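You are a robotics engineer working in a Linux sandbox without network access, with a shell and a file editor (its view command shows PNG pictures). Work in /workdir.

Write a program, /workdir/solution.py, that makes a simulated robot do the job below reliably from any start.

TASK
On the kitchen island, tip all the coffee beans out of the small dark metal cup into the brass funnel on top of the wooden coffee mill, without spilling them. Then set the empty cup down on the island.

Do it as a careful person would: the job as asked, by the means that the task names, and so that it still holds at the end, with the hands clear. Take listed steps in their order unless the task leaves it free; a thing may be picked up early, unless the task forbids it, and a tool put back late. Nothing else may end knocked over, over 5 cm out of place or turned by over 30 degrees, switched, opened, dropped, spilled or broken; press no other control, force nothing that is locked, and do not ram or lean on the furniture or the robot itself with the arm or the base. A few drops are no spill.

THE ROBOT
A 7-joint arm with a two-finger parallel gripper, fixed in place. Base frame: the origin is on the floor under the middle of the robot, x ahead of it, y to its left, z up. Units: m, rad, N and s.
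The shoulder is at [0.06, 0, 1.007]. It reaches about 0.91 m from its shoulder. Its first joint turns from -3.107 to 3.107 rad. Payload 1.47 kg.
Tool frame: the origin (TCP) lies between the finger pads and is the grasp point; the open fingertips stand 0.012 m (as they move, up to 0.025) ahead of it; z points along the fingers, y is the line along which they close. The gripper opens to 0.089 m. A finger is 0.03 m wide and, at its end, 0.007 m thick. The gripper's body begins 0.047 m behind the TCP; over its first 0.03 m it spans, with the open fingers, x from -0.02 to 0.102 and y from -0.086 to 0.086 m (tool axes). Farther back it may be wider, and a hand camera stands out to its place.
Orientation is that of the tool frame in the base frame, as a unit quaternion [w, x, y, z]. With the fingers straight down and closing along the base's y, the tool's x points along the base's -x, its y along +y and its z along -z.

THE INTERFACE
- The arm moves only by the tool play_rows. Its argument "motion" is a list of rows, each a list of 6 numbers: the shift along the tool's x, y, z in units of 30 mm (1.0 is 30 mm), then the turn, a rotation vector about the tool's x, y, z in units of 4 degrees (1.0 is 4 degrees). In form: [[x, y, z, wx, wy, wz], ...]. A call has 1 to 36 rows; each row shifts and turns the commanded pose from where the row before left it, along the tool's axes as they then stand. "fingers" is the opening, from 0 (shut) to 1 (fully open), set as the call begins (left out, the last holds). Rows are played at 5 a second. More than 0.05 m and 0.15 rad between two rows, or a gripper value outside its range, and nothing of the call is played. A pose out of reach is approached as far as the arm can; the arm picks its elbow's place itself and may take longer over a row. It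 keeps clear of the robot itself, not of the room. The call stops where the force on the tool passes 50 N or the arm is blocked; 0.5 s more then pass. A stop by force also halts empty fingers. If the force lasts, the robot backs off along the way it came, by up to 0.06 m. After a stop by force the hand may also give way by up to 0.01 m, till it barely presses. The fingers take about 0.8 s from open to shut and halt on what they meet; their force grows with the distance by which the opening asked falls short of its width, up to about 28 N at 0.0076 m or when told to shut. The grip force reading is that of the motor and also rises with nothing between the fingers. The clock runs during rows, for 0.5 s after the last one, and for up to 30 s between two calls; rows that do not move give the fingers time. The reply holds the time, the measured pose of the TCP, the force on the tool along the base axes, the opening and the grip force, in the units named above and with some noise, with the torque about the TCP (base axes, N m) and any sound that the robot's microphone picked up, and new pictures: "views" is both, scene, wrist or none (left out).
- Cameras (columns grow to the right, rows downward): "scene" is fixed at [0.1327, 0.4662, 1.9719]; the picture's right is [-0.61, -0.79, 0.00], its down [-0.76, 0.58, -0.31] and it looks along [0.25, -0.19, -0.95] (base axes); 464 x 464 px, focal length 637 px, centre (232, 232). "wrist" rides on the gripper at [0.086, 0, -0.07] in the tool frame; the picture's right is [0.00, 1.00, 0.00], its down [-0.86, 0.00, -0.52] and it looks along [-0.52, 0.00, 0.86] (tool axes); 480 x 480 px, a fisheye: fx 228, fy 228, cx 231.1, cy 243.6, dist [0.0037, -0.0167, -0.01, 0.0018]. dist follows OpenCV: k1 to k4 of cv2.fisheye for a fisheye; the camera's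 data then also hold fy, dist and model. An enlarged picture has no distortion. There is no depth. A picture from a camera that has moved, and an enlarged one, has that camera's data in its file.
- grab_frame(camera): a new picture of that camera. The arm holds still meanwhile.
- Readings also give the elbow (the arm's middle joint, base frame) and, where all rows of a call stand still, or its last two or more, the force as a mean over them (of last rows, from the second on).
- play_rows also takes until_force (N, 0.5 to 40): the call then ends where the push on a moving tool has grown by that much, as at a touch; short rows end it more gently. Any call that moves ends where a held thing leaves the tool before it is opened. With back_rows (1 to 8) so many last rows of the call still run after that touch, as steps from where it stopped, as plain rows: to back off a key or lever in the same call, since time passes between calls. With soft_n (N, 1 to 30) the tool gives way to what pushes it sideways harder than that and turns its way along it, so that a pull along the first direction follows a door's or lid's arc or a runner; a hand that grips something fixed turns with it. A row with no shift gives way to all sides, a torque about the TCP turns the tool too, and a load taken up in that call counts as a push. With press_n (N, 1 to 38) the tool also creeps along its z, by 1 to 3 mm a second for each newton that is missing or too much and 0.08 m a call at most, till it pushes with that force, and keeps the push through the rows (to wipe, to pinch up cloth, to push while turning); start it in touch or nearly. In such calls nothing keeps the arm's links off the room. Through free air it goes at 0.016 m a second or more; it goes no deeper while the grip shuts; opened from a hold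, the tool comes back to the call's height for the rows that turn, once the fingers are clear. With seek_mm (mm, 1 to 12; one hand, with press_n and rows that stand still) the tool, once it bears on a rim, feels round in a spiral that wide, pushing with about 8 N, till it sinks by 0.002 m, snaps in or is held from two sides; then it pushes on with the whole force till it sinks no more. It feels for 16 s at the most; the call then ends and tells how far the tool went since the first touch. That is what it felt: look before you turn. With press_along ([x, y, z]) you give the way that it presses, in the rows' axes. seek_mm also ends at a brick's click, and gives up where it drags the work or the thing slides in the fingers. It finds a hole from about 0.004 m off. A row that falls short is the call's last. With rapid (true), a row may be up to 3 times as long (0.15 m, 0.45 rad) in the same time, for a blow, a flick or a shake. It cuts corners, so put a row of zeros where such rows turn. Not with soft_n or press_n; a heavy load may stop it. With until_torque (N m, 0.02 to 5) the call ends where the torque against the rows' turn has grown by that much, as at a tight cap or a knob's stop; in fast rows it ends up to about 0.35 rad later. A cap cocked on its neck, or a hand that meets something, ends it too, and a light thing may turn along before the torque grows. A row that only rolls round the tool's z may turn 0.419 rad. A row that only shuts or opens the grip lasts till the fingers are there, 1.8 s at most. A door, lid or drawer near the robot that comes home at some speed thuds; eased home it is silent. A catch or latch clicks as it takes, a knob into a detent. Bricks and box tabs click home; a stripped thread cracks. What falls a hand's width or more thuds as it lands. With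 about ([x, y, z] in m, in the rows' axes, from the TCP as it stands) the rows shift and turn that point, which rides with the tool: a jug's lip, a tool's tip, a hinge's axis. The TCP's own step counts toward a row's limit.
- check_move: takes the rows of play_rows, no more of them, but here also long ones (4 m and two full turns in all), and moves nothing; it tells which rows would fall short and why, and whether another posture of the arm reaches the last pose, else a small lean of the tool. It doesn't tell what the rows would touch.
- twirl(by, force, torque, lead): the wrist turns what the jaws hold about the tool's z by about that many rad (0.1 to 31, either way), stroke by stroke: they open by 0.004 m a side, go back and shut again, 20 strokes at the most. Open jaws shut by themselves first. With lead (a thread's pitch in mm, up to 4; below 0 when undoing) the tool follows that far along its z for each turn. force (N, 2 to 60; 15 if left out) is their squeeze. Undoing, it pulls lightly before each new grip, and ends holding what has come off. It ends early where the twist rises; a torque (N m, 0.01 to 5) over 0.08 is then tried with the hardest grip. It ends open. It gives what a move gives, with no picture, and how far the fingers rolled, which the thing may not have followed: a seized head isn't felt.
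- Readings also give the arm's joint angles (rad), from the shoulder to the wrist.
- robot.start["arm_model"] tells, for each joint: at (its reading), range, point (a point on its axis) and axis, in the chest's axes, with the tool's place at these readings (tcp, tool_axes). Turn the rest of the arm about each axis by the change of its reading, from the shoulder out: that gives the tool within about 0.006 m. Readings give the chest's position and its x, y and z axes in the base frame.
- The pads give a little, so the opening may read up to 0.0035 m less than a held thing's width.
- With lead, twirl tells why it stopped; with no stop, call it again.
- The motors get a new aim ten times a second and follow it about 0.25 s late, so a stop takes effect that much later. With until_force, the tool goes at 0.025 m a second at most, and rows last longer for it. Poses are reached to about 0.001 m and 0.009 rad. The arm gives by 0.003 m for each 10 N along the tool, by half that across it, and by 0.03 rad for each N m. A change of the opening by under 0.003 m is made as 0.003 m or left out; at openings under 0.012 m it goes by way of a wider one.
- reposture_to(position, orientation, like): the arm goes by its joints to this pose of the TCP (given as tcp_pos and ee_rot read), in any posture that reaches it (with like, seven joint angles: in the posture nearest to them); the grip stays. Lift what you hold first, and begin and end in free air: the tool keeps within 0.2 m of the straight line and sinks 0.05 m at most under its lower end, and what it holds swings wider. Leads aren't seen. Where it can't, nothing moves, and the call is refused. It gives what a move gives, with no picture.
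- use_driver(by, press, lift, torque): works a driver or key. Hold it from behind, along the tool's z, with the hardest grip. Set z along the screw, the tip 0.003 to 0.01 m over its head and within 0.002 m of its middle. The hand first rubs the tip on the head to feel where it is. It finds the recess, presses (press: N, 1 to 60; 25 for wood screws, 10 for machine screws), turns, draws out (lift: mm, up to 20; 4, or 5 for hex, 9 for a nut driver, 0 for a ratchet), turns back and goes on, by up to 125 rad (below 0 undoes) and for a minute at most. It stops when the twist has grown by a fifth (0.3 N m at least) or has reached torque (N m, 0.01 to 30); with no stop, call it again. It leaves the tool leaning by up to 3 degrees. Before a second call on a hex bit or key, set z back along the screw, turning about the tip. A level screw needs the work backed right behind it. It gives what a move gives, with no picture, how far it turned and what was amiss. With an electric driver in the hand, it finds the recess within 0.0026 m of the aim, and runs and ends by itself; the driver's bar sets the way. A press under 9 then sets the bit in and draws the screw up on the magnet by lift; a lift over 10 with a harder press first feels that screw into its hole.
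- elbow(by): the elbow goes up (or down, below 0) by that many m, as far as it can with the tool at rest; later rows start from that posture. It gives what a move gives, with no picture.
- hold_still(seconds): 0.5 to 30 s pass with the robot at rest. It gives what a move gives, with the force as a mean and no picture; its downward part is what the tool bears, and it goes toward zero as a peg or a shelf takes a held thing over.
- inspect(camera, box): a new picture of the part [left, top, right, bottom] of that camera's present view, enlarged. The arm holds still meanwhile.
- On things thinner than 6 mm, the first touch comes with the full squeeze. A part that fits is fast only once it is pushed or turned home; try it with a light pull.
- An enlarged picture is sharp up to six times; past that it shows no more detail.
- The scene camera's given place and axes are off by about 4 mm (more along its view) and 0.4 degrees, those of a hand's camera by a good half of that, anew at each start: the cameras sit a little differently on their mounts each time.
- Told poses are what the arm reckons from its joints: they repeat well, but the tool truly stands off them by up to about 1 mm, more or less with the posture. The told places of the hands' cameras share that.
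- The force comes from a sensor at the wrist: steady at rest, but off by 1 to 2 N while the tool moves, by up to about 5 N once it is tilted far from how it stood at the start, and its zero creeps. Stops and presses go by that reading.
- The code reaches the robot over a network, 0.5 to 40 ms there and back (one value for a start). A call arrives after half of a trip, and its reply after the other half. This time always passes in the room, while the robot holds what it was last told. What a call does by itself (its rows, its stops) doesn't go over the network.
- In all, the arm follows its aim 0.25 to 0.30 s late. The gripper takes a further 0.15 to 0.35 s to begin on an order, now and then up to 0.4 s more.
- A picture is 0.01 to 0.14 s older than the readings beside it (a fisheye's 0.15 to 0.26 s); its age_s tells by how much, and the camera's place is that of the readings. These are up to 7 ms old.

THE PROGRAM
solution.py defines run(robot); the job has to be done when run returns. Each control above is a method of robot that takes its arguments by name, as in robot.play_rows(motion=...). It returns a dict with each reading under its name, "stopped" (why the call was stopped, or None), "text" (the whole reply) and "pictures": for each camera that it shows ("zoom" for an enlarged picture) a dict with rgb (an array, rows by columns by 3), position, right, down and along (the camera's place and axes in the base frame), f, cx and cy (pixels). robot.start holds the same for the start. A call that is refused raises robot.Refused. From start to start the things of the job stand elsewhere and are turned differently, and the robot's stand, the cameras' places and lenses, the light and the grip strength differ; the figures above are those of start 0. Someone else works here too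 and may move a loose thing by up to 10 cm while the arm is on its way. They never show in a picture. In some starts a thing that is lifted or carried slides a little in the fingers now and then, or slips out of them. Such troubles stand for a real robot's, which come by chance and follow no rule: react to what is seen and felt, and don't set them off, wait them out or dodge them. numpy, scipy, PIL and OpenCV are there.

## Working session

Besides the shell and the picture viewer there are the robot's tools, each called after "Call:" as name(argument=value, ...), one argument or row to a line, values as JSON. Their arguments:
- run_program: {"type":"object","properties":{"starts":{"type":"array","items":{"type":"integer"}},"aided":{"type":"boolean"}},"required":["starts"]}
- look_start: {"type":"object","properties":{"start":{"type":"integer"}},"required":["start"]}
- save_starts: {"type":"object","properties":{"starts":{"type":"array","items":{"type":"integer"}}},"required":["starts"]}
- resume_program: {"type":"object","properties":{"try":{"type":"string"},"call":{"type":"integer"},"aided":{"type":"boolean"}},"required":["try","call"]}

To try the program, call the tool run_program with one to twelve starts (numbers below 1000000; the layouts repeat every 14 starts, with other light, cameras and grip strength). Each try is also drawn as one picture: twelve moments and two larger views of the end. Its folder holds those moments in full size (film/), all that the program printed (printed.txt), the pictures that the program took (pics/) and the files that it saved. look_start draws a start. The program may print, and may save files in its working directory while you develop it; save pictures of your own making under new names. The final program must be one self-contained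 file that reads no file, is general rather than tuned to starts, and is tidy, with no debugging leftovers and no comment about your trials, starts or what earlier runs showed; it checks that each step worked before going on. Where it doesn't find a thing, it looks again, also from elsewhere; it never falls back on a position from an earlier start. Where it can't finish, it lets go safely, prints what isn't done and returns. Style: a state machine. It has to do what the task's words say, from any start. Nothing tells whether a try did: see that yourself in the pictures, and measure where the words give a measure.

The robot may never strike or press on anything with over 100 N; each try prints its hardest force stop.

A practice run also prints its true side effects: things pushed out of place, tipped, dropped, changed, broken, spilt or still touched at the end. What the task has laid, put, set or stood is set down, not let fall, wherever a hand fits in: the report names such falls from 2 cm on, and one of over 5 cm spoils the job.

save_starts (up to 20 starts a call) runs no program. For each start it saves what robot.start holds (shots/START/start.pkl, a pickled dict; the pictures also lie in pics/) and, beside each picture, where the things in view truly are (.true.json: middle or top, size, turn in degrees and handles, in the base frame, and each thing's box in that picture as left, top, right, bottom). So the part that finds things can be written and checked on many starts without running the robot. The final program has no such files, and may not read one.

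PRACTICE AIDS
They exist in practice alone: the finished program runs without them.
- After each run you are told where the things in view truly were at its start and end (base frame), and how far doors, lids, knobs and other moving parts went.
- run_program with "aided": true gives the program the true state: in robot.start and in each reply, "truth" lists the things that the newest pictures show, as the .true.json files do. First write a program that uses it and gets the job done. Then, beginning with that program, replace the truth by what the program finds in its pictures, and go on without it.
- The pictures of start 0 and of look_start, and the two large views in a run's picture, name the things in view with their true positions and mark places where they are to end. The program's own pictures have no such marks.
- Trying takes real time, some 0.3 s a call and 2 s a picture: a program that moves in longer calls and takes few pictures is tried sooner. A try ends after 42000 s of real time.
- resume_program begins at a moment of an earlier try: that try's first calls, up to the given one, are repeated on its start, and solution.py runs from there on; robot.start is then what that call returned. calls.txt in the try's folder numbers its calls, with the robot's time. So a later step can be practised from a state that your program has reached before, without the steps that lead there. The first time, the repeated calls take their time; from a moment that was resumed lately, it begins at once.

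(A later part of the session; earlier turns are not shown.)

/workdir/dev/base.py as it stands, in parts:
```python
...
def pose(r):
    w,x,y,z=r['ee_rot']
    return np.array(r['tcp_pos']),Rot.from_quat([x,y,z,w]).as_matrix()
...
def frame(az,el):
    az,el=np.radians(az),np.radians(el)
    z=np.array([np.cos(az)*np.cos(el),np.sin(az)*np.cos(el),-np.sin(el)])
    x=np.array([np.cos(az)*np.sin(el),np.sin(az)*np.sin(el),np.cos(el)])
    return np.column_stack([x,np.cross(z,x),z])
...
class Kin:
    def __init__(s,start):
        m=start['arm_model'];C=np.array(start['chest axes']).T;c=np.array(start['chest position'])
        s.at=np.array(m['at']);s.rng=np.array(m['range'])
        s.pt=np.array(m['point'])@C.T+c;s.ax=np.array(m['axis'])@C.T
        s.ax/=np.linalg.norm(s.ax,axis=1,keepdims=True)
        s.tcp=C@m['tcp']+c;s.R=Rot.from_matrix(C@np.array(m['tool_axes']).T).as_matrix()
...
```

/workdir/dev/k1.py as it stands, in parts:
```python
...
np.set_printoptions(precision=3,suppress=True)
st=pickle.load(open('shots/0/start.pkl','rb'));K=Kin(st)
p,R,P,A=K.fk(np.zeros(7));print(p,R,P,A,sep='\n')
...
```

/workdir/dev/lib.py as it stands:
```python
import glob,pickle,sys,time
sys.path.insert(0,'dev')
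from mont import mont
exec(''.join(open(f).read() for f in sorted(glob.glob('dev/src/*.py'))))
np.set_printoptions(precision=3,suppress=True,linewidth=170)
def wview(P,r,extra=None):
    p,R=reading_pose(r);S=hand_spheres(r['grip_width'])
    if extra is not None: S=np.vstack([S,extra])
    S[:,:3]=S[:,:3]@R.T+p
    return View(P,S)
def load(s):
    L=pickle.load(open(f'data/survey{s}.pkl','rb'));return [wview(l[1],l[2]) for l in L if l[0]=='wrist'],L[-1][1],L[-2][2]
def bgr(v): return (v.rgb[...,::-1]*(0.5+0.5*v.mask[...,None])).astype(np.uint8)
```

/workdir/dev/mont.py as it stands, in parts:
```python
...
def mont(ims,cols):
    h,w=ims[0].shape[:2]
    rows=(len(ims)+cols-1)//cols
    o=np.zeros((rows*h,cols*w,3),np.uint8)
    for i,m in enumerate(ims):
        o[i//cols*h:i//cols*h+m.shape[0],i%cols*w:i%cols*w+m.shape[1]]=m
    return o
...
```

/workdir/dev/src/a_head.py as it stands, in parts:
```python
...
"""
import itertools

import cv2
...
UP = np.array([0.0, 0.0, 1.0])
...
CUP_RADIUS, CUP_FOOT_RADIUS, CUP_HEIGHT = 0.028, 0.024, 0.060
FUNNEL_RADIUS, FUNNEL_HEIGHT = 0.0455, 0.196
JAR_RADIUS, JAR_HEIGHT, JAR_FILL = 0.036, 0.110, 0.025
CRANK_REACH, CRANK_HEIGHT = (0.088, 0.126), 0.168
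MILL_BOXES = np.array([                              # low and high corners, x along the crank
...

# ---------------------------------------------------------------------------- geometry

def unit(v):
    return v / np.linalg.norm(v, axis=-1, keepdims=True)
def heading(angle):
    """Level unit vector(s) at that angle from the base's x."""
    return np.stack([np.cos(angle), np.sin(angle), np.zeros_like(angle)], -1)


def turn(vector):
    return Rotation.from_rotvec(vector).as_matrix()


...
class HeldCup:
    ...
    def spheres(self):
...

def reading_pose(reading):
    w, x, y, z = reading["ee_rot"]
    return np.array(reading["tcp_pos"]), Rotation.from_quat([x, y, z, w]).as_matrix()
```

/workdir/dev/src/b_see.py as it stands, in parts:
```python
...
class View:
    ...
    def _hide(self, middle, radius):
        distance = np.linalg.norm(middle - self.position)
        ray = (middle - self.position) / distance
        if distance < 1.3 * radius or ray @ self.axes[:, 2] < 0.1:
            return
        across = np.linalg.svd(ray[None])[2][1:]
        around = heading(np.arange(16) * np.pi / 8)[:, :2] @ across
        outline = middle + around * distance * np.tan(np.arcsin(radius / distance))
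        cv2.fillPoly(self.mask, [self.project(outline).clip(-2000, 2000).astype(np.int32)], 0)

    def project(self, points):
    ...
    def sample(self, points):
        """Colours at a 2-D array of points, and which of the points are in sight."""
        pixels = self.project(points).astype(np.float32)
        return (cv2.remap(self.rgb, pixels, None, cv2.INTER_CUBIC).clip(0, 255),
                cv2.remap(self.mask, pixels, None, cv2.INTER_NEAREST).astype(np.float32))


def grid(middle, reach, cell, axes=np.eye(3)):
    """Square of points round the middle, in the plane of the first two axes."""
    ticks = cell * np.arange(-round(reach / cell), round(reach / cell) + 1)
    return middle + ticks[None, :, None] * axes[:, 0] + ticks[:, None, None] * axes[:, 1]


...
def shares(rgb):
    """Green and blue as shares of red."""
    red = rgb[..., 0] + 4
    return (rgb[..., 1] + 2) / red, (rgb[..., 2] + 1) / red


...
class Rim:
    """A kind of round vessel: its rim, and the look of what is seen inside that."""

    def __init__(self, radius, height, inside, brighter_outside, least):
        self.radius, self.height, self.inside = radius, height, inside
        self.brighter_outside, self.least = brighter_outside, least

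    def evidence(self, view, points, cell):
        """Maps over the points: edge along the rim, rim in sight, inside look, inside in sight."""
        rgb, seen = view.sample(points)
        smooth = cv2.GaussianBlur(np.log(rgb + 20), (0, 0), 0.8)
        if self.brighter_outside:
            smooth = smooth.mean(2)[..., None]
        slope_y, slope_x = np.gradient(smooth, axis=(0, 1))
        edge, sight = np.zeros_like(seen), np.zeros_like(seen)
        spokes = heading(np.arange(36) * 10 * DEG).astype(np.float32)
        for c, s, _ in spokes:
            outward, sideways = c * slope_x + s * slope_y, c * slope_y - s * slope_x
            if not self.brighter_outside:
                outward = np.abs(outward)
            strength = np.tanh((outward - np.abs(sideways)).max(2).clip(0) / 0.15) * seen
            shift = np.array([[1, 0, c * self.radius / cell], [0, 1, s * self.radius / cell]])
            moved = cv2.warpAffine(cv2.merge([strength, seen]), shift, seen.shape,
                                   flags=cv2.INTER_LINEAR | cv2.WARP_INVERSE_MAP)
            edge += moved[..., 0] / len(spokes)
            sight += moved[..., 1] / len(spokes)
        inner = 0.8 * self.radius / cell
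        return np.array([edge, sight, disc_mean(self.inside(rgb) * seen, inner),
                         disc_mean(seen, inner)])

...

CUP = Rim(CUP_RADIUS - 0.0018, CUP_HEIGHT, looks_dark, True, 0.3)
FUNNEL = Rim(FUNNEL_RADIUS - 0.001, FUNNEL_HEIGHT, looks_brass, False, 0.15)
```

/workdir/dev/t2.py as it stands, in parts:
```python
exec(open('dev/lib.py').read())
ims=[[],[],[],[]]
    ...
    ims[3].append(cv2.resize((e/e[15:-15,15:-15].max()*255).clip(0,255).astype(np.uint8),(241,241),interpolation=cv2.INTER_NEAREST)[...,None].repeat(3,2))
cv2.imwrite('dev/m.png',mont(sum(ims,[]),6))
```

View /workdir/start0/pics/000_scene.png

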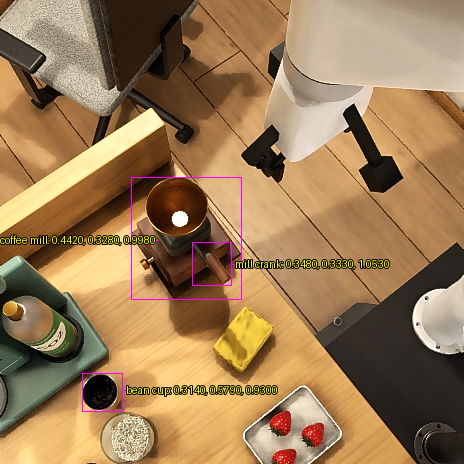

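```bash
cd /workdir; cat > dev/t4.py <<'E'
exec(open('dev/lib.py').read())
import json
ims=[]
for s in range(14):
    f=sorted(glob.glob(f'shots/{s}/pics/*scene.png'))[0]
    im=cv2.resize(cv2.imread(f),(380,380),interpolation=cv2.INTER_AREA);cv2.putText(im,str(s),(5,25),0,0.9,(0,0,255),2);ims.append(im)
cv2.imwrite('dev/m.png',mont(ims,5))
print(glob.glob('shots/0/*'),glob.glob('shots/0/pics/*'))
for t in json.load(open(sorted(glob.glob('shots/0/pics/*scene.true.json'))[0])): print(t)
st=pickle.load(open('shots/0/start.pkl','rb'));print(st.keys());print(st['arm_model'])
E
python3 dev/t4.py; cat dev/mont.py; cat dev/t1.py dev/t2.py dev/t3.py
```

```text
['shots/0/start.pkl', 'shots/0/pics'] ['shots/0/pics/000_wrist.true.json', 'shots/0/pics/000_scene.png', 'shots/0/pics/000_wrist.json', 'shots/0/pics/000_scene.json', 'shots/0/pics/000_scene.true.json', 'shots/0/pics/000_wrist.png']
time_s
things
dict_keys(['stopped', 'text', 't', 'tcp_pos', 'ee_rot', 'force', 'torque', 'grip_width', 'finger_force', 'joint angles', 'elbow', 'chest position', 'chest axes', 'pictures', 'arm_model'])
{'at': [0.71471, 0.10996, -0.05288, 0.66078, 0.00768, 2.37138, -2.47523], 'range': [[-3.05433, 3.05433], [-2.02458, 2.05949], [-3.05433, 3.05433], [-0.05236, 3.15905], [-3.05433, 3.05433], [-1.65806, 3.10669], [-3.05433, 3.05433]], 'point': [[0.06, 0.0, 0.0], [0.06, 0.0, 0.0], [0.0843, 0.0211, 0.2912], [0.1255, 0.0531, 0.2855], [0.2687, 0.167, 0.5852], [0.2687, 0.167, 0.5852], [0.3284, 0.214, 0.4882]], 'axis': [[0.0, 0.0, 1.0], [-0.6554, 0.7553, 0.0], [0.0829, 0.0719, 0.994], [-0.6148, 0.7887, -0.0058], [0.5468, 0.4316, 0.7175], [-0.6191, 0.7853, -0.0005], [-0.0001, -0.0007, -1.0]], 'slides': [False, False, False, False, False, False, False], 'tcp': [0.3284, 0.2139, 0.3384], 'tool_axes': [[-1.0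, -0.0013, 0.0001], [-0.0013, 1.0, -0.0007], [-0.0001, -0.0007, -1.0]]}
import pickle,numpy as np,cv2,sys
def mont(ims,cols):
    h,w=ims[0].shape[:2]
    rows=(len(ims)+cols-1)//cols
    o=np.zeros((rows*h,cols*w,3),np.uint8)
    for i,m in enumerate(ims):
        o[i//cols*h:i//cols*h+m.shape[0],i%cols*w:i%cols*w+m.shape[1]]=m
    return o
if __name__=='__main__':
  for cam in ('scene','wrist'):
    for a,b in ((0,6),(6,12),(12,18)):
        ims=[]
        for s in range(a,b):
            d=pickle.load(open(f'shots/{s}/start.pkl','rb'))
            m=d['pictures'][cam]['rgb'][:,:,::-1].copy()
            cv2.putText(m,str(s),(5,25),0,0.9,(0,0,255),2)
            ims.append(m)
        cv2.imwrite(f'dev/{cam}_{a}.png',mont(ims,3))
exec(open('dev/lib.py').read())
import json
def two(K,views,mid,reach,cell):
    pts=grid(mid,reach+K.radius,cell);e,s,l,i=sum(K.evidence(v,pts,cell) for v in views);fl=.35*len(views)
    return pts,e/np.maximum(s,fl)*l/np.maximum(i,fl)
def rep(K,views,mid,reach,cell,c):
    pts,sc=two(K,views,np.array([*mid[:2],.9+K.height]),reach,cell);d=np.linalg.norm(pts[...,:2]-c[:2],axis=-1)
    b=np.where(d<0.02,sc,0);k=np.unravel_index(b.argmax(),b.shape);o=np.where(d>0.02,sc,0);j=np.unravel_index(o.argmax(),o.shape)
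    return '%.2f err %s other %.2f %s'%(b[k],((pts[k][:2]-c[:2])*1000).round(),o[j],pts[j][:2].round(2))
for s in range(20):
    st=pickle.load(open(f'shots/{s}/start.pkl','rb'));v=View(st['pictures']['scene']);T={t['name']:np.array(t['centre']) for t in json.load(open(f'shots/{s}/pics/000_scene.true.json'))['things']}
    aim=v.position+v.axes[:,2]*(0.9-v.position[2])/v.axes[2,2]
    print(s,np.degrees([np.arctan2(x[1],x[0]-.06) for x in (aim,T['bean cup'],T['coffee mill'])]).round(),rep(CUP,[v],aim,.5,.002,T['bean cup']),'|',rep(FUNNEL,[v],aim,.5,.002,T['coffee mill']))
for s in (0,1,3,6,9,11):
    V,T,st=load(s);c=np.array(T['bean cup']['centre']);m=np.array(T['coffee mill']['centre']);t=time.time()
    print(s,rep(CUP,V,c,.45,.003,c),'|',rep(FUNNEL,V,c,.45,.003,m),round(time.time()-t,1),(CUP.find(V,c,.1)-c)[:2]*1000,(FUNNEL.find(V,m,.1)-m)[:2]*1000)
L=pickle.load(open('runs/010_start6/log.pkl','rb'));W=[l for l in L if l[0]=='wrist'];H=HeldCup.gripped(45*DEG,.04)
cv2.imwrite('dev/m.png',mont([bgr(V[2]),bgr(wview(*W[0][1:])),bgr(wview(*W[2][1:],H.spheres()))],3))
exec(open('dev/lib.py').read())
ims=[[],[],[],[]]
for s in (0,1,3,6,9,11):
    V,T,st=load(s);j=np.array(T['rice jar']['centre']);m=np.array(T['coffee mill']['centre'])
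    for row,(c,z,reach) in enumerate(((j,1.01,.06),(j,.925,.06),(m,1.068,.15))):
        pts=grid(np.array([c[0],c[1],z]),reach,reach/120);S=[v.sample(pts) for v in V]
        im=sum(a*b[...,None] for a,b in S)/(sum(b for a,b in S)[...,None]+1e-6)
        im=im[...,::-1].astype(np.uint8).copy();ims[row].append(im)
        if row==1: print(s,np.mean(shares(im[100:140,100:140,::-1].astype(float)),(1,2)),im[100:140,100:140].mean((0,1)))
    J=Rim(0.035,0.11,lambda r:np.ones(r.shape[:2]),False,0)
    pts=grid(np.array([j[0],j[1],1.01]),.06,.002);e,sg,l,i=sum(J.evidence(v,pts,.002) for v in V);e/=sg+.01
    ims[3].append(cv2.resize((e/e[15:-15,15:-15].max()*255).clip(0,255).astype(np.uint8),(241,241),interpolation=cv2.INTER_NEAREST)[...,None].repeat(3,2))
cv2.imwrite('dev/m.png',mont(sum(ims,[]),6))
exec(open('dev/lib.py').read())
for s in (0,1,3,6,9,11):
    V,T,st=load(s);m=np.array(T['coffee mill']['centre']);y=T['coffee mill']['yaw']*DEG
    pts=(m*[1,1,0]+1.068*UP+np.linspace(.092,.12,6)[:,None]*heading(np.array(y)))[None]
    print(s,[np.round([*np.mean(shares(v.sample(pts)[0]),(1,2)),v.sample(pts)[0][...,0].mean()],2).tolist() for v in V[::3]])
    pts=grid(np.array(T['bean cup']['centre'])*[1,1,0]+.9*UP,.2,.01);c=V[2].sample(pts)[0].reshape(-1,3);g,b=shares(c)
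    print('   table',np.percentile(g,[25,50,75]),np.percentile(b,[25,50,75]))
```

View /workdir/dev/m.png

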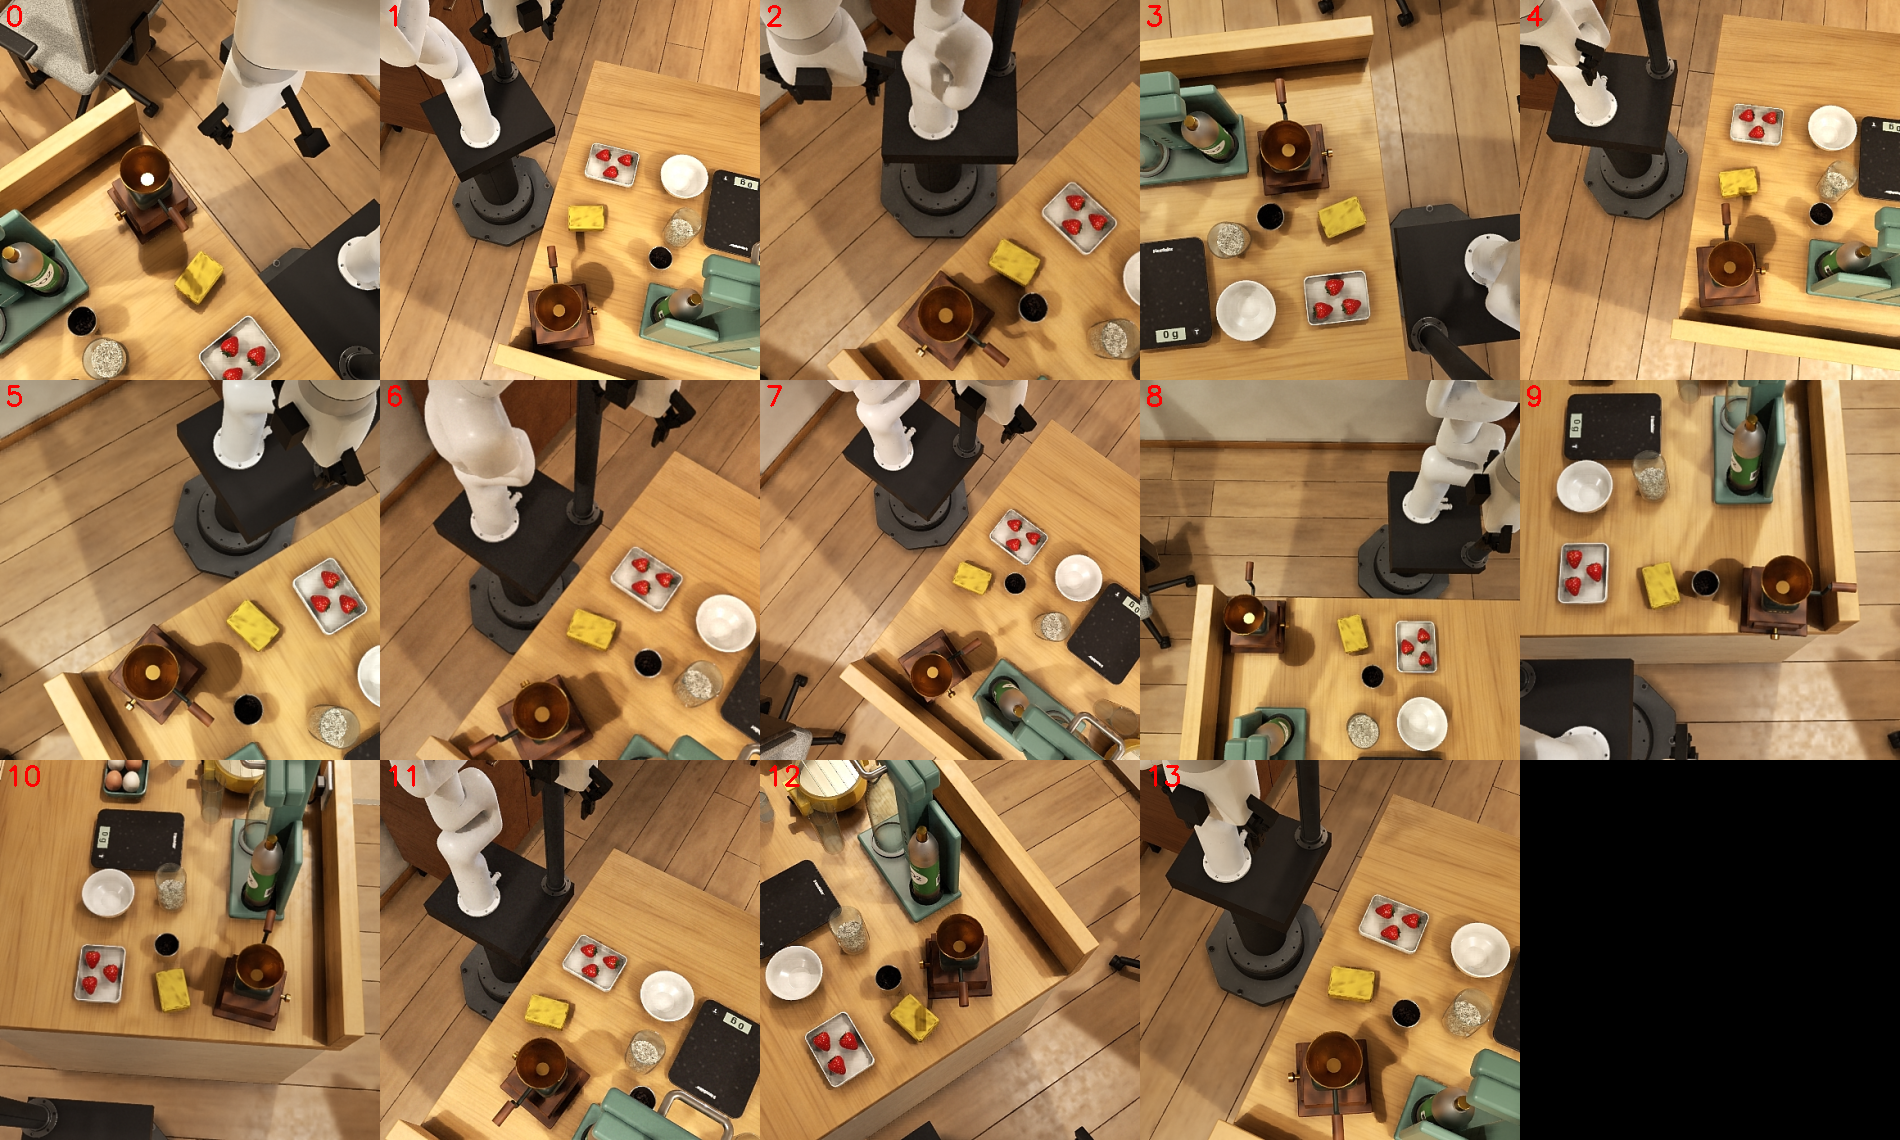

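Call:
run_program(
  starts=[2,4,5,7,8,10,12,13],
  aided=true,
)

```text
start 2: the program ran to its end; ended at 35 s after 24 calls; force stops 0; side effects: none; picture: runs/015_start2/film.png
truly, at the start (base frame, m): bean cup middle [0.552, 0.206, 0.93], turned -55.0 degrees; coffee mill middle [0.573, 0.041, 0.998], turned 53.0 degrees
truly, at the end (base frame, m): bean cup middle [0.552, 0.206, 0.93], turned -55.0 degrees; coffee mill middle [0.573, 0.041, 0.998], turned 53.0 degrees; mill crank middle [0.63, 0.116, 1.053], turned to -0.0 degrees (shut 0.0, open 360.0); strawberry middle [0.381, 0.298, 0.919], turned 65.0 degrees; strawberry middle [0.37, 0.351, 0.919], turned 45.0 degrees; strawberry middle [0.329, 0.308, 0.919], turned 55.0 degrees; berry punnet middle [0.364, 0.315, 0.91], turned -135.0 degrees; sponge middle [0.46, 0.177, 0.916]; rice jar middle [0.608, 0.353, 0.955], turned -135.0 degrees; small bowl middle [0.495, 0.445, 0.926], turned -135.0 degrees; soda maker head middle [0.805, 0.279, 1.328], slid to 0.0005 (shut 0.0, open 0.131); gas cylinder middle [0.755, 0.218, 1.047], turned -135.0 degrees
truly, parts that move: mill crank turns from 0 (shut) to 360 (open) degrees: -0 at the start, -0 to -0 on the way, -0 at the end; soda maker head slides from 0 (shut) to 131 (open) mm: 0.5 at the start, 0.5 to 0.5 on the way, 0.5 at the end; mill drawer slides from 0 (shut) to 75 (open) mm: 0 at the start, 0 to 0 on the way, 0 at the end
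0.6916801624119182 [0.702, -0.738, -0.005, 2.056, -0.009, 1.045, 0.005]

start 4: the program ran to its end; ended at 31 s after 24 calls; force stops 0; side effects: none; picture: runs/015_start4/film.png
truly, at the start (base frame, m): bean cup middle [0.363, 0.649, 0.93], turned -98.0 degrees; coffee mill middle [0.524, 0.452, 0.998], turned -168.0 degrees; mill crank middle [0.432, 0.433, 1.053], turned to -0.0 degrees (shut 0.0, open 360.0)
truly, at the end (base frame, m): bean cup middle [0.363, 0.649, 0.93], turned -98.0 degrees; coffee mill middle [0.524, 0.452, 0.998], turned -168.0 degrees; strawberry middle [0.115, 0.45, 0.919], turned 100.0 degrees; strawberry middle [0.159, 0.48, 0.919], turned 110.0 degrees; strawberry middle [0.113, 0.51, 0.919], turned 90.0 degrees; berry punnet middle [0.135, 0.48, 0.91], turned -90.0 degrees; mill crank middle [0.432, 0.433, 1.053], turned to -0.0 degrees (shut 0.0, open 360.0); sponge middle [0.3, 0.45, 0.916]; small bowl middle [0.135, 0.665, 0.926], turned -90.0 degrees; rice jar middle [0.28, 0.68, 0.955], turned -90.0 degrees
truly, parts that move: mill crank turns from 0 (shut) to 360 (open) degrees: -0 at the start, -0 to -0 on the way, -0 at the end; mill drawer slides from 0 (shut) to 75 (open) mm: 0 at the start, 0 to 0 on the way, 0 at the end; soda maker head slides from 0 (shut) to 131 (open) mm: 0.5 at the start, 0.5 to 0.5 on the way, 0.5 at the end
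1.4172926395533225 [1.278, -0.74, 0.075, 2.054, 0.103, 1.051, -0.075]

start 5: the program ran to its end; ended at 32 s after 24 calls; force stops 0; side effects: none; picture: runs/015_start5/film.png
truly, at the start (base frame, m): bean cup middle [0.396, 0.527, 0.93], turned 113.0 degrees; coffee mill middle [0.508, 0.382, 0.998], turned 109.0 degrees
truly, at the end (base frame, m): bean cup middle [0.396, 0.527, 0.93], turned 113.0 degrees; coffee mill middle [0.508, 0.382, 0.998], turned 109.0 degrees; strawberry middle [0.159, 0.43, 0.919], turned 110.0 degrees; strawberry middle [0.115, 0.4, 0.919], turned 100.0 degrees; strawberry middle [0.113, 0.46, 0.919], turned 90.0 degrees; berry punnet middle [0.135, 0.43, 0.91], turned -90.0 degrees; mill crank middle [0.477, 0.471, 1.053], turned to -0.0 degrees (shut 0.0, open 360.0); sponge middle [0.3, 0.4, 0.916]; small bowl middle [0.135, 0.615, 0.926], turned -90.0 degrees; rice jar middle [0.28, 0.63, 0.955], turned -90.0 degrees; soda maker head middle [0.472, 0.717, 1.328], slid to 0.0005 (shut 0.0, open 0.131); gas cylinder middle [0.48, 0.638, 1.047], turned -90.0 degrees
truly, parts that move: mill crank turns from 0 (shut) to 360 (open) degrees: -0 at the start, -0 to -0 on the way, -0 at the end; soda maker head slides from 0 (shut) to 131 (open) mm: 0.5 at the start, 0.5 to 0.5 on the way, 0.5 at the end; mill drawer slides from 0 (shut) to 75 (open) mm: 0 at the start, 0 to 0 on the way, 0 at the end
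1.3076960226018313 [1.225, -0.742, 0.045, 2.059, 0.066, 1.04, -0.051]

start 7: the program ran to its end; ended at 30 s after 24 calls; force stops 0; side effects: none; picture: runs/015_start7/film.png
truly, at the start (base frame, m): bean cup middle [0.198, 0.545, 0.93], turned 111.0 degrees; coffee mill middle [0.49, 0.513, 0.998], turned 162.0 degrees
truly, at the end (base frame, m): bean cup middle [0.198, 0.545, 0.93], turned 111.0 degrees; coffee mill middle [0.49, 0.513, 0.998], turned 162.0 degrees; strawberry middle [0.065, 0.45, 0.919], turned 100.0 degrees; strawberry middle [0.109, 0.48, 0.919], turned 110.0 degrees; strawberry middle [0.063, 0.51, 0.919], turned 90.0 degrees; berry punnet middle [0.085, 0.48, 0.91], turned -90.0 degrees; sponge middle [0.25, 0.45, 0.916]; mill crank middle [0.4, 0.542, 1.053], turned to -0.0 degrees (shut 0.0, open 360.0); small bowl middle [0.085, 0.665, 0.926], turned -90.0 degrees; rice jar middle [0.23, 0.68, 0.955], turned -90.0 degrees
truly, parts that move: mill crank turns from 0 (shut) to 360 (open) degrees: -0 at the start, -0 to -0 on the way, -0 at the end; mill drawer slides from 0 (shut) to 75 (open) mm: 0 at the start, 0 to 0 on the way, 0 at the end; soda maker head slides from 0 (shut) to 131 (open) mm: 0.5 at the start, 0.5 to 0.5 on the way, 0.5 at the end
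1.5431576574810582 [1.34, -0.749, 0.103, 2.063, 0.162, 1.042, -0.122]

start 8: the program ran to its end; ended at 33 s after 24 calls; force stops 0; side effects: none; picture: runs/015_start8/film.png
truly, at the start (base frame, m): bean cup middle [0.253, 0.558, 0.93], turned 173.0 degrees; coffee mill middle [0.549, 0.432, 0.998], turned -90.0 degrees
truly, at the end (base frame, m): bean cup middle [0.253, 0.558, 0.93], turned 173.0 degrees; coffee mill middle [0.549, 0.432, 0.998], turned -90.0 degrees; strawberry middle [0.115, 0.45, 0.919], turned 100.0 degrees; strawberry middle [0.159, 0.48, 0.919], turned 110.0 degrees; strawberry middle [0.113, 0.51, 0.919], turned 90.0 degrees; berry punnet middle [0.135, 0.48, 0.91], turned -90.0 degrees; sponge middle [0.3, 0.45, 0.916]; small bowl middle [0.135, 0.665, 0.926], turned -90.0 degrees; rice jar middle [0.28, 0.68, 0.955], turned -90.0 degrees
truly, parts that move: mill crank turns from 0 (shut) to 360 (open) degrees: -0 at the start, -0 to -0 on the way, -0 at the end; mill drawer slides from 0 (shut) to 75 (open) mm: 0 at the start, 0 to 0 on the way, 0 at the end; soda maker head slides from 0 (shut) to 131 (open) mm: 0.5 at the start, 0.5 to 0.5 on the way, 0.5 at the end
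1.439406502471085 [1.283, -0.745, 0.082, 2.061, 0.122, 1.044, -0.091]

start 10: the program ran to its end; ended at 34 s after 24 calls; force stops 0; side effects: none; picture: runs/015_start10/film.png
truly, at the start (base frame, m): bean cup middle [0.181, 0.541, 0.93], turned -180.0 degrees; coffee mill middle [0.371, 0.458, 0.998], turned 79.0 degrees
truly, at the end (base frame, m): bean cup middle [0.181, 0.541, 0.93], turned -180.0 degrees; coffee mill middle [0.371, 0.458, 0.998], turned 79.0 degrees; strawberry middle [0.015, 0.45, 0.919], turned 100.0 degrees; strawberry middle [0.059, 0.48, 0.919], turned 110.0 degrees; strawberry middle [0.013, 0.51, 0.919], turned 90.0 degrees; berry punnet middle [0.035, 0.48, 0.91], turned -90.0 degrees; sponge middle [0.2, 0.45, 0.916]; small bowl middle [0.035, 0.665, 0.926], turned -90.0 degrees; mill crank middle [0.388, 0.551, 1.053], turned to -0.0 degrees (shut 0.0, open 360.0); rice jar middle [0.18, 0.68, 0.955], turned -90.0 degrees
truly, parts that move: mill crank turns from 0 (shut) to 360 (open) degrees: -0 at the start, -0 to -0 on the way, -0 at the end; mill drawer slides from 0 (shut) to 75 (open) mm: 0 at the start, 0 to 0 on the way, 0 at the end; soda maker head slides from 0 (shut) to 131 (open) mm: 0.5 at the start, 0.5 to 0.5 on the way, 0.5 at the end
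1.6196015954006244 [1.272, -0.757, 0.176, 2.054, 0.271, 1.065, -0.201]

start 12: the program ran to its end; ended at 33 s after 24 calls; force stops 0; side effects: none; picture: runs/015_start12/film.png
truly, at the start (base frame, m): bean cup middle [0.246, 0.494, 0.93], turned -152.0 degrees; coffee mill middle [0.392, 0.448, 0.998], turned -120.0 degrees; mill crank middle [0.345, 0.366, 1.053], turned to -0.0 degrees (shut 0.0, open 360.0)
truly, at the end (base frame, m): bean cup middle [0.246, 0.494, 0.93], turned -152.0 degrees; coffee mill middle [0.392, 0.448, 0.998], turned -120.0 degrees; mill crank middle [0.345, 0.366, 1.053], turned to -0.0 degrees (shut 0.0, open 360.0); strawberry middle [0.063, 0.46, 0.919], turned 90.0 degrees; strawberry middle [0.109, 0.43, 0.919], turned 110.0 degrees; strawberry middle [0.065, 0.4, 0.919], turned 100.0 degrees; berry punnet middle [0.085, 0.43, 0.91], turned -90.0 degrees; small bowl middle [0.085, 0.615, 0.926], turned -90.0 degrees; sponge middle [0.25, 0.4, 0.916]; rice jar middle [0.23, 0.63, 0.955], turned -90.0 degrees; soda maker head middle [0.422, 0.717, 1.328], slid to 0.0005 (shut 0.0, open 0.131); mill drawer middle [0.374, 0.458, 0.931], slid to 0.0 (shut 0.0, open 0.075); kitchen scale tare button middle [0.049, 0.725, 0.919], slid to -0.0 (shut 0.0, open 0.002)
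truly, parts that move: mill crank turns from 0 (shut) to 360 (open) degrees: -0 at the start, -0 to -0 on the way, -0 at the end; mill drawer slides from 0 (shut) to 75 (open) mm: 0 at the start, 0 to 0 on the way, 0 at the end; soda maker head slides from 0 (shut) to 131 (open) mm: 0.5 at the start, 0.5 to 0.5 on the way, 0.5 at the end; kitchen scale tare button slides from 0 (shut) to 2 (open) mm: -0 at the start, -0 to -0 on the way, -0 at the end
1.5149877050564573 [1.215, -0.756, 0.15, 2.056, 0.232, 1.058, -0.176]

start 13: the program ran to its end; ended at 32 s after 24 calls; force stops 0; side effects: none; picture: runs/015_start13/film.png
truly, at the start (base frame, m): bean cup middle [0.325, 0.573, 0.93], turned -131.0 degrees; coffee mill middle [0.485, 0.49, 0.998], turned 27.0 degrees
truly, at the end (base frame, m): bean cup middle [0.325, 0.573, 0.93], turned -131.0 degrees; coffee mill middle [0.485, 0.49, 0.998], turned 27.0 degrees; strawberry middle [0.115, 0.45, 0.919], turned 100.0 degrees; strawberry middle [0.159, 0.48, 0.919], turned 110.0 degrees; strawberry middle [0.113, 0.51, 0.919], turned 90.0 degrees; berry punnet middle [0.135, 0.48, 0.91], turned -90.0 degrees; sponge middle [0.3, 0.45, 0.916]; small bowl middle [0.135, 0.665, 0.926], turned -90.0 degrees; rice jar middle [0.28, 0.68, 0.955], turned -90.0 degrees
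truly, parts that move: mill crank turns from 0 (shut) to 360 (open) degrees: -0 at the start, -0 to -0 on the way, -0 at the end; mill drawer slides from 0 (shut) to 75 (open) mm: 0 at the start, 0 to 0 on the way, 0 at the end; soda maker head slides from 0 (shut) to 131 (open) mm: 0.5 at the start, 0.5 to 0.5 on the way, 0.5 at the end
1.4423107606220622 [1.168, -0.752, 0.136, 2.054, 0.216, 1.061, -0.171]
```

```bash
cd /workdir; rm data/ortho*.pkl; for s in 2 4 5 7 8 10 12 13; do cp runs/015_start$s/survey.pkl data/survey$s.pkl; done; cat > dev/t2.py <<'E'
exec(open('dev/lib.py').read())
L=pickle.load(open('runs/010_start6/log.pkl','rb'));W=[l for l in L if l[0]=='wrist']
print(len(W))
ims=[cv2.resize(np.ascontiguousarray(w[1]['rgb'][...,::-1]),(380,380),interpolation=cv2.INTER_AREA) for w in W]
cv2.imwrite('dev/m.png',mont(ims,4))
E
python3 dev/t2.py
```

```text
11
```

View /workdir/dev/m.png

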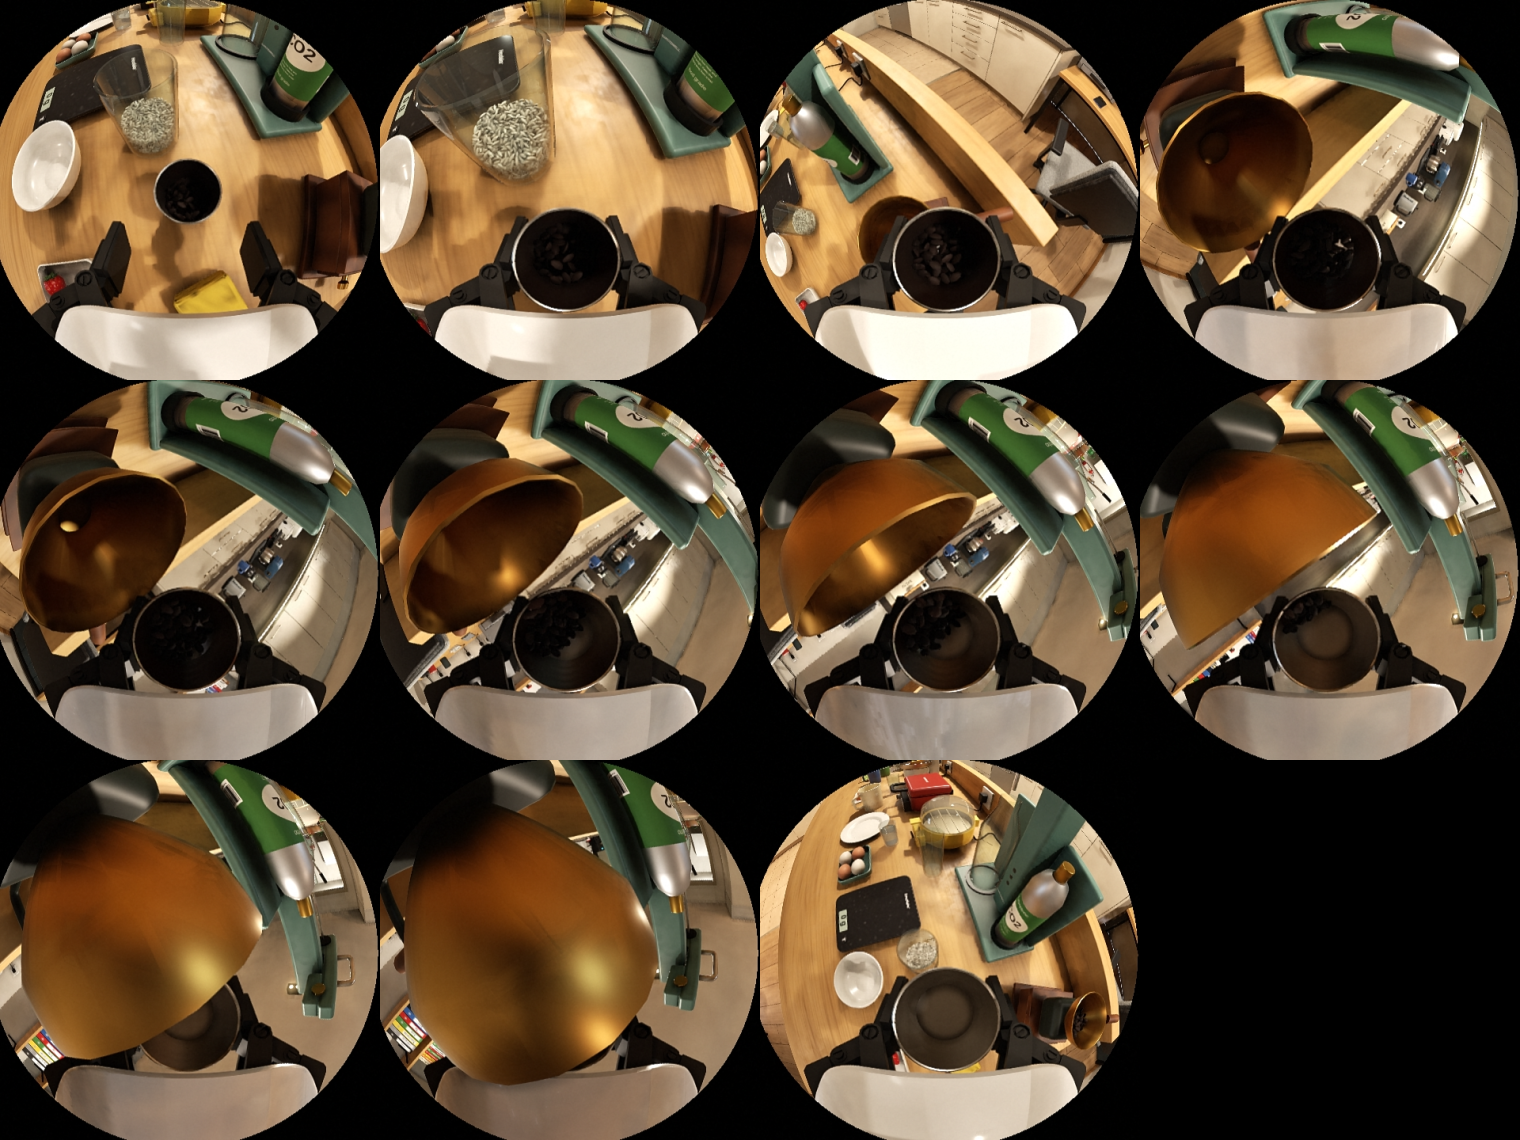

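```bash
cd /workdir; python3 - <<'E'
import re
a=open('dev/src/a_head.py').read()
old=a[a.index('CRANK_REACH, CRANK_HEIGHT'):a.index('\n\n# ---------------------------------------------------------------------------- geometry')]
new='''CRANK_REACH, CRANK_HEIGHT = (0.090, 0.126), 0.168

# Shapes are upright prisms: x, y, half length, half width, rounding, bottom, top.
CUP_SHAPE = [(0, 0, 0, 0, CUP_RADIUS, 0, CUP_HEIGHT)]
JAR_SHAPE = [(0, 0, 0, 0, JAR_RADIUS + 0.002, 0, JAR_HEIGHT + 0.002)]
MILL_SHAPE = [                                        # x along the crank
    (0, 0, 0.071, 0.071, 0, 0, 0.012),                # foot
    (0, 0, 0.061, 0.061, 0, 0, 0.073),                # wooden case
    (0, 0, 0.025, 0.025, 0.015, 0.073, 0.142),        # iron housing
    (0, 0, 0, 0, FUNNEL_RADIUS, 0.142, FUNNEL_HEIGHT),
    (0, -0.078, 0.012, 0.019, 0, 0.020, 0.044),       # drawer knob
    (0.042, 0, 0.042, 0.009, 0, 0.100, 0.118),        # crank shaft
    (0.075, 0, 0.009, 0.009, 0, 0.100, 0.176),        # crank arm
    (0.108, 0, 0.029, 0.012, 0, 0.156, 0.180),        # crank handle
]
'''
a=a.replace(old,new)
a=a.replace('''def reading_pose(reading):''','''class Thing:
    """A thing of known shape that stands on the island."""

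    def __init__(self, shape, foot, yaw=0.0):
        self.shape, self.foot, self.yaw = shape, foot, yaw
        self.axes = turn(yaw * UP)

    def distance(self, points):
        x, y, z = np.moveaxis((points - self.foot) @ self.axes, -1, 0)
        nearest = np.inf
        for x0, y0, length, width, rounding, bottom, top in self.shape:
            level = box_distance(np.abs(x - x0) - length, np.abs(y - y0) - width) - rounding
            nearest = np.minimum(nearest, box_distance(level, np.maximum(bottom - z, z - top)))
        return nearest

    def outlines(self, margin):
        """For each prism, points on its upper and lower edge, the margin farther out."""
        around = heading((np.arange(16) + 0.5) * np.pi / 8)
        for x0, y0, length, width, rounding, bottom, top in self.shape:
            ring = [x0, y0, 0] + np.sign(around) * [length, width, 0] + (rounding + margin) * around
            yield self.foot + np.vstack([ring + bottom * UP, ring + (top + margin) * UP]) @ self.axes.T


def box_distance(a, b):
    """Signed distance from a box, given how far a point is outside each pair of its sides."""
    return np.hypot(a.clip(0), b.clip(0)) + np.minimum(np.maximum(a, b), 0)


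def placed(spheres, pose):
    """Spheres of the tool frame in the base frame."""
    return np.column_stack([pose[0] + spheres[:, :3] @ pose[1].T, spheres[:, 3]])


def reading_pose(reading):''')
open('dev/src/a_head.py','w').write(a)

b=open('dev/src/b_see.py').read()
b=b.replace('''        cv2.fillPoly(self.mask, [self.project(outline).clip(-2000, 2000).astype(np.int32)], 0)
''','''        self.fill(self.mask, outline, 0)

    def fill(self, image, outline, value):
        """Paint the convex hull of the points, as this camera sees it, into an image."""
        pixels = self.project(outline).clip(-2000, 2000).round().astype(np.int32)
        cv2.fillConvexPoly(image, cv2.convexHull(pixels), value)

    def without(self, things, margin):
        """The same view with these things masked, too."""
        view = copy.copy(self)
        view.mask = self.mask.copy()
        for thing in things:
            for outline in thing.outlines(margin):
                view.fill(view.mask, outline, 0)
        return view
''')
b=b.replace('''    def __init__(self, radius, height, inside, brighter_outside, least):
        self.radius, self.height, self.inside = radius, height, inside
        self.brighter_outside, self.least = brighter_outside, least
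''','''    def __init__(self, radius, height, inside, least, brighter_outside=False, depth=0.0):
        self.radius, self.height, self.inside, self.least = radius, height, inside, least
        self.brighter_outside, self.depth = brighter_outside, depth
''')
b=b.replace('''        inner = 0.8 * self.radius / cell
''','''        if self.depth:
            rgb, seen = view.sample(points - self.depth * UP)
        inner = 0.8 * self.radius / cell
''')
b=b[:b.index('CUP = Rim(')]+'''CUP = Rim(CUP_RADIUS - 0.0018, CUP_HEIGHT, looks_dark, 0.62, brighter_outside=True)
FUNNEL = Rim(FUNNEL_RADIUS - 0.001, FUNNEL_HEIGHT, looks_brass, 0.5)
JAR = Rim(JAR_RADIUS - 0.001, JAR_HEIGHT, looks_grain, 0.1, depth=JAR_HEIGHT - JAR_FILL)
'''
open('dev/src/b_see.py','w').write(b)
a=open('dev/src/a_head.py').read().replace('import itertools\n','import copy\nimport itertools\n');open('dev/src/a_head.py','w').write(a)
E
cat > dev/t5.py <<'E'
exec(open('dev/lib.py').read())
def two(K,views,mid,reach,cell):
    pts=grid(mid,reach+K.radius,cell);e,s,l,i=sum(K.evidence(v,pts,cell) for v in views);fl=.35*len(views)
    return pts,e/np.maximum(s,fl)*l/np.maximum(i,fl)
def rep(K,views,mid,reach,cell,c):
    pts,sc=two(K,views,np.array([*mid[:2],.9+K.height]),reach,cell);d=np.linalg.norm(pts[...,:2]-c[:2],axis=-1)
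    b=np.where(d<0.02,sc,0);k=np.unravel_index(b.argmax(),b.shape);o=np.where(d>0.02,sc,0);j=np.unravel_index(o.argmax(),o.shape)
    return '%.2f err %s other %.2f %s'%(b[k],((pts[k][:2]-c[:2])*1000).round(),o[j],(pts[j][:2]-c[:2]).round(2))
for s in range(14):
    V,T,st=load(s);c=np.array(T['bean cup']['centre']);m=np.array(T['coffee mill']['centre']);j=np.array(T['rice jar']['centre']);t=time.time()
    print(s,rep(CUP,V,c,.35,.003,c),'|',rep(FUNNEL,V,c,.35,.003,m),'|',rep(JAR,V,c,.35,.003,j),round(time.time()-t,1))
E
python3 dev/t5.py
```

```text
0 0.93 err [0. 3.] other 0.32 [ 0.1  -0.02] | 0.72 err [ 1. -1.] other 0.27 [-0.02 -0.  ] | 0.37 err [-3.  2.] other 0.22 [-0.13 -0.23] 3.3
1 0.97 err [3. 0.] other 0.47 [0.36 0.36] | 0.75 err [ 3. -2.] other 0.27 [0.02 0.  ] | 0.40 err [3. 0.] other 0.35 [0.4  0.21] 3.3
2 0.94 err [3. 3.] other 0.28 [0.31 0.22] | 0.72 err [ 3. -0.] other 0.26 [-0.01  0.02] | 0.44 err [1. 3.] other 0.25 [-0.24 -0.08] 3.2
3 0.91 err [3. 3.] other 0.28 [0.15 0.07] | 0.80 err [5. 2.] other 0.31 [0.02 0.01] | 0.37 err [4. 8.] other 0.20 [-0.12 -0.01] 3.1
4 0.86 err [0. 3.] other 0.33 [0.1  0.01] | 0.67 err [1. 2.] other 0.24 [-0.02  0.  ] | 0.32 err [-1.  5.] other 0.34 [-0.13  0.34] 3.1
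5 0.95 err [3. 3.] other 0.28 [0.02 0.34] | 0.69 err [2. 1.] other 0.25 [-0.01  0.02] | 0.41 err [5. 2.] other 0.27 [-0.12 -0.23] 3.2
6 0.97 err [3. 0.] other 0.27 [0.16 0.08] | 0.73 err [4. 0.] other 0.26 [-0.02 -0.  ] | 0.43 err [2. 1.] other 0.24 [-0.12 -0.23] 3.1
7 0.94 err [3. 0.] other 0.32 [0.16 0.38] | 0.70 err [2. 2.] other 0.27 [-0.02 -0.01] | 0.36 err [1. 3.] other 0.22 [0.08 0.24] 3.2
8 0.95 err [3. 3.] other 0.34 [0.17 0.36] | 0.76 err [4. 0.] other 0.26 [-0.01 -0.01] | 0.38 err [3. 4.] other 0.26 [0.16 0.08] 3.2
9 0.87 err [0. 0.] other 0.32 [-0.27  0.3 ] | 0.71 err [-4. -1.] other 0.26 [-0.02 -0.01] | 0.43 err [-0.  1.] other 0.21 [0.16 0.09] 3.2
10 0.95 err [3. 0.] other 0.34 [0.14 0.38] | 0.71 err [-1. -1.] other 0.27 [-0.02 -0.01] | 0.39 err [ 1. -1.] other 0.24 [-0.12 -0.24] 3.2
11 0.94 err [0. 6.] other 0.26 [-0.25  0.03] | 0.75 err [3. 4.] other 0.29 [-0.01  0.02] | 0.33 err [-0.  7.] other 0.27 [0.16 0.09] 3.2
12 0.95 err [0. 0.] other 0.33 [0.12 0.38] | 0.75 err [-2.  1.] other 0.29 [-0.02  0.  ] | 0.39 err [1. 2.] other 0.24 [-0.12 -0.23] 3.2
13 0.91 err [0. 3.] other 0.28 [0.14 0.08] | 0.61 err [-1. -1.] other 0.29 [-0.02 -0.01] | 0.31 err [0. 7.] other 0.24 [-0.12 -0.24] 3.2
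```

```bash
cd /workdir; cat > dev/t6.py <<'E'
exec(open('dev/lib.py').read())
ims=[]
for s in range(14):
    V,T,st=load(s);j=np.array(T['rice jar']['centre']);j[2]=0.925
    out=[]
    for off in ((0,0,0),):
        g=[];b=[];tx=[];R=[]
        for v in V:
            pts=grid(j,0.02,0.002);rgb,seen=v.sample(pts)
            if seen.mean()<.9: continue
            G,B=shares(rgb);g+=[G];b+=[B];L=np.log(rgb.mean(2)+20);tx+=[np.abs(L-cv2.GaussianBlur(L,(0,0),2.5))];R+=[rgb[...,0]]
        print(s,len(g),*[np.percentile(x,[10,50,90]).round(2) for x in (g,b,R)],np.mean(tx,(1,2)).round(3))
    if s in (1,4,11,13):
        for v in (V[2],V[7]):
            ims.append(v.sample(grid(j,0.3,0.0016))[0][...,::-1].astype(np.uint8))
cv2.imwrite('dev/m.png',mont(ims,4))
E
python3 dev/t6.py
```

```text
0 10 [0.82 0.89 0.92] [0.58 0.69 0.74] [137.97 159.83 180.59] [0.036 0.045 0.043 0.038 0.042 0.04  0.039 0.041 0.049 0.052]
1 10 [0.86 0.9  0.93] [0.6  0.66 0.71] [135.44 155.48 178.22] [0.049 0.057 0.053 0.056 0.06  0.053 0.06  0.056 0.06  0.055]
2 10 [0.86 0.91 0.94] [0.6  0.68 0.74] [129.52 150.42 173.53] [0.057 0.048 0.055 0.067 0.061 0.069 0.06  0.058 0.056 0.062]
3 10 [0.8  0.9  0.93] [0.55 0.69 0.75] [124.12 143.18 170.66] [0.034 0.04  0.041 0.037 0.041 0.044 0.04  0.052 0.048 0.045]
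4 10 [0.89 0.92 0.95] [0.67 0.72 0.75] [147.19 166.9  187.33] [0.031 0.034 0.029 0.028 0.028 0.029 0.022 0.027 0.03  0.031]
5 10 [0.87 0.91 0.94] [0.63 0.7  0.75] [143.34 166.46 190.98] [0.056 0.057 0.064 0.056 0.059 0.065 0.06  0.061 0.055 0.058]
6 10 [0.84 0.9  0.92] [0.61 0.69 0.74] [131.68 159.68 190.55] [0.059 0.062 0.057 0.055 0.057 0.062 0.061 0.069 0.071 0.061]
7 10 [0.89 0.92 0.95] [0.68 0.72 0.77] [165.56 188.07 214.73] [0.047 0.041 0.039 0.036 0.035 0.037 0.04  0.04  0.038 0.039]
8 10 [0.87 0.9  0.93] [0.62 0.67 0.72] [125.84 148.38 173.72] [0.046 0.053 0.05  0.063 0.057 0.057 0.06  0.051 0.052 0.052]
9 10 [0.83 0.87 0.9 ] [0.59 0.67 0.72] [143.73 170.92 197.08] [0.059 0.051 0.061 0.061 0.089 0.082 0.068 0.054 0.056 0.072]
10 10 [0.87 0.9  0.93] [0.65 0.7  0.74] [143.73 162.11 179.55] [0.037 0.046 0.035 0.039 0.044 0.043 0.034 0.04  0.045 0.043]
11 10 [0.8  0.84 0.87] [0.55 0.62 0.67] [143.08 165.56 187.29] [0.044 0.043 0.055 0.054 0.043 0.05  0.053 0.047 0.047 0.044]
12 10 [0.84 0.89 0.91] [0.6  0.66 0.71] [134.49 152.91 171.66] [0.039 0.036 0.033 0.04  0.038 0.037 0.031 0.043 0.041 0.048]
13 10 [0.87 0.9  0.92] [0.63 0.67 0.7 ] [145.94 164.58 180.89] [0.025 0.033 0.028 0.025 0.033 0.031 0.03  0.024 0.027 0.031]
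```

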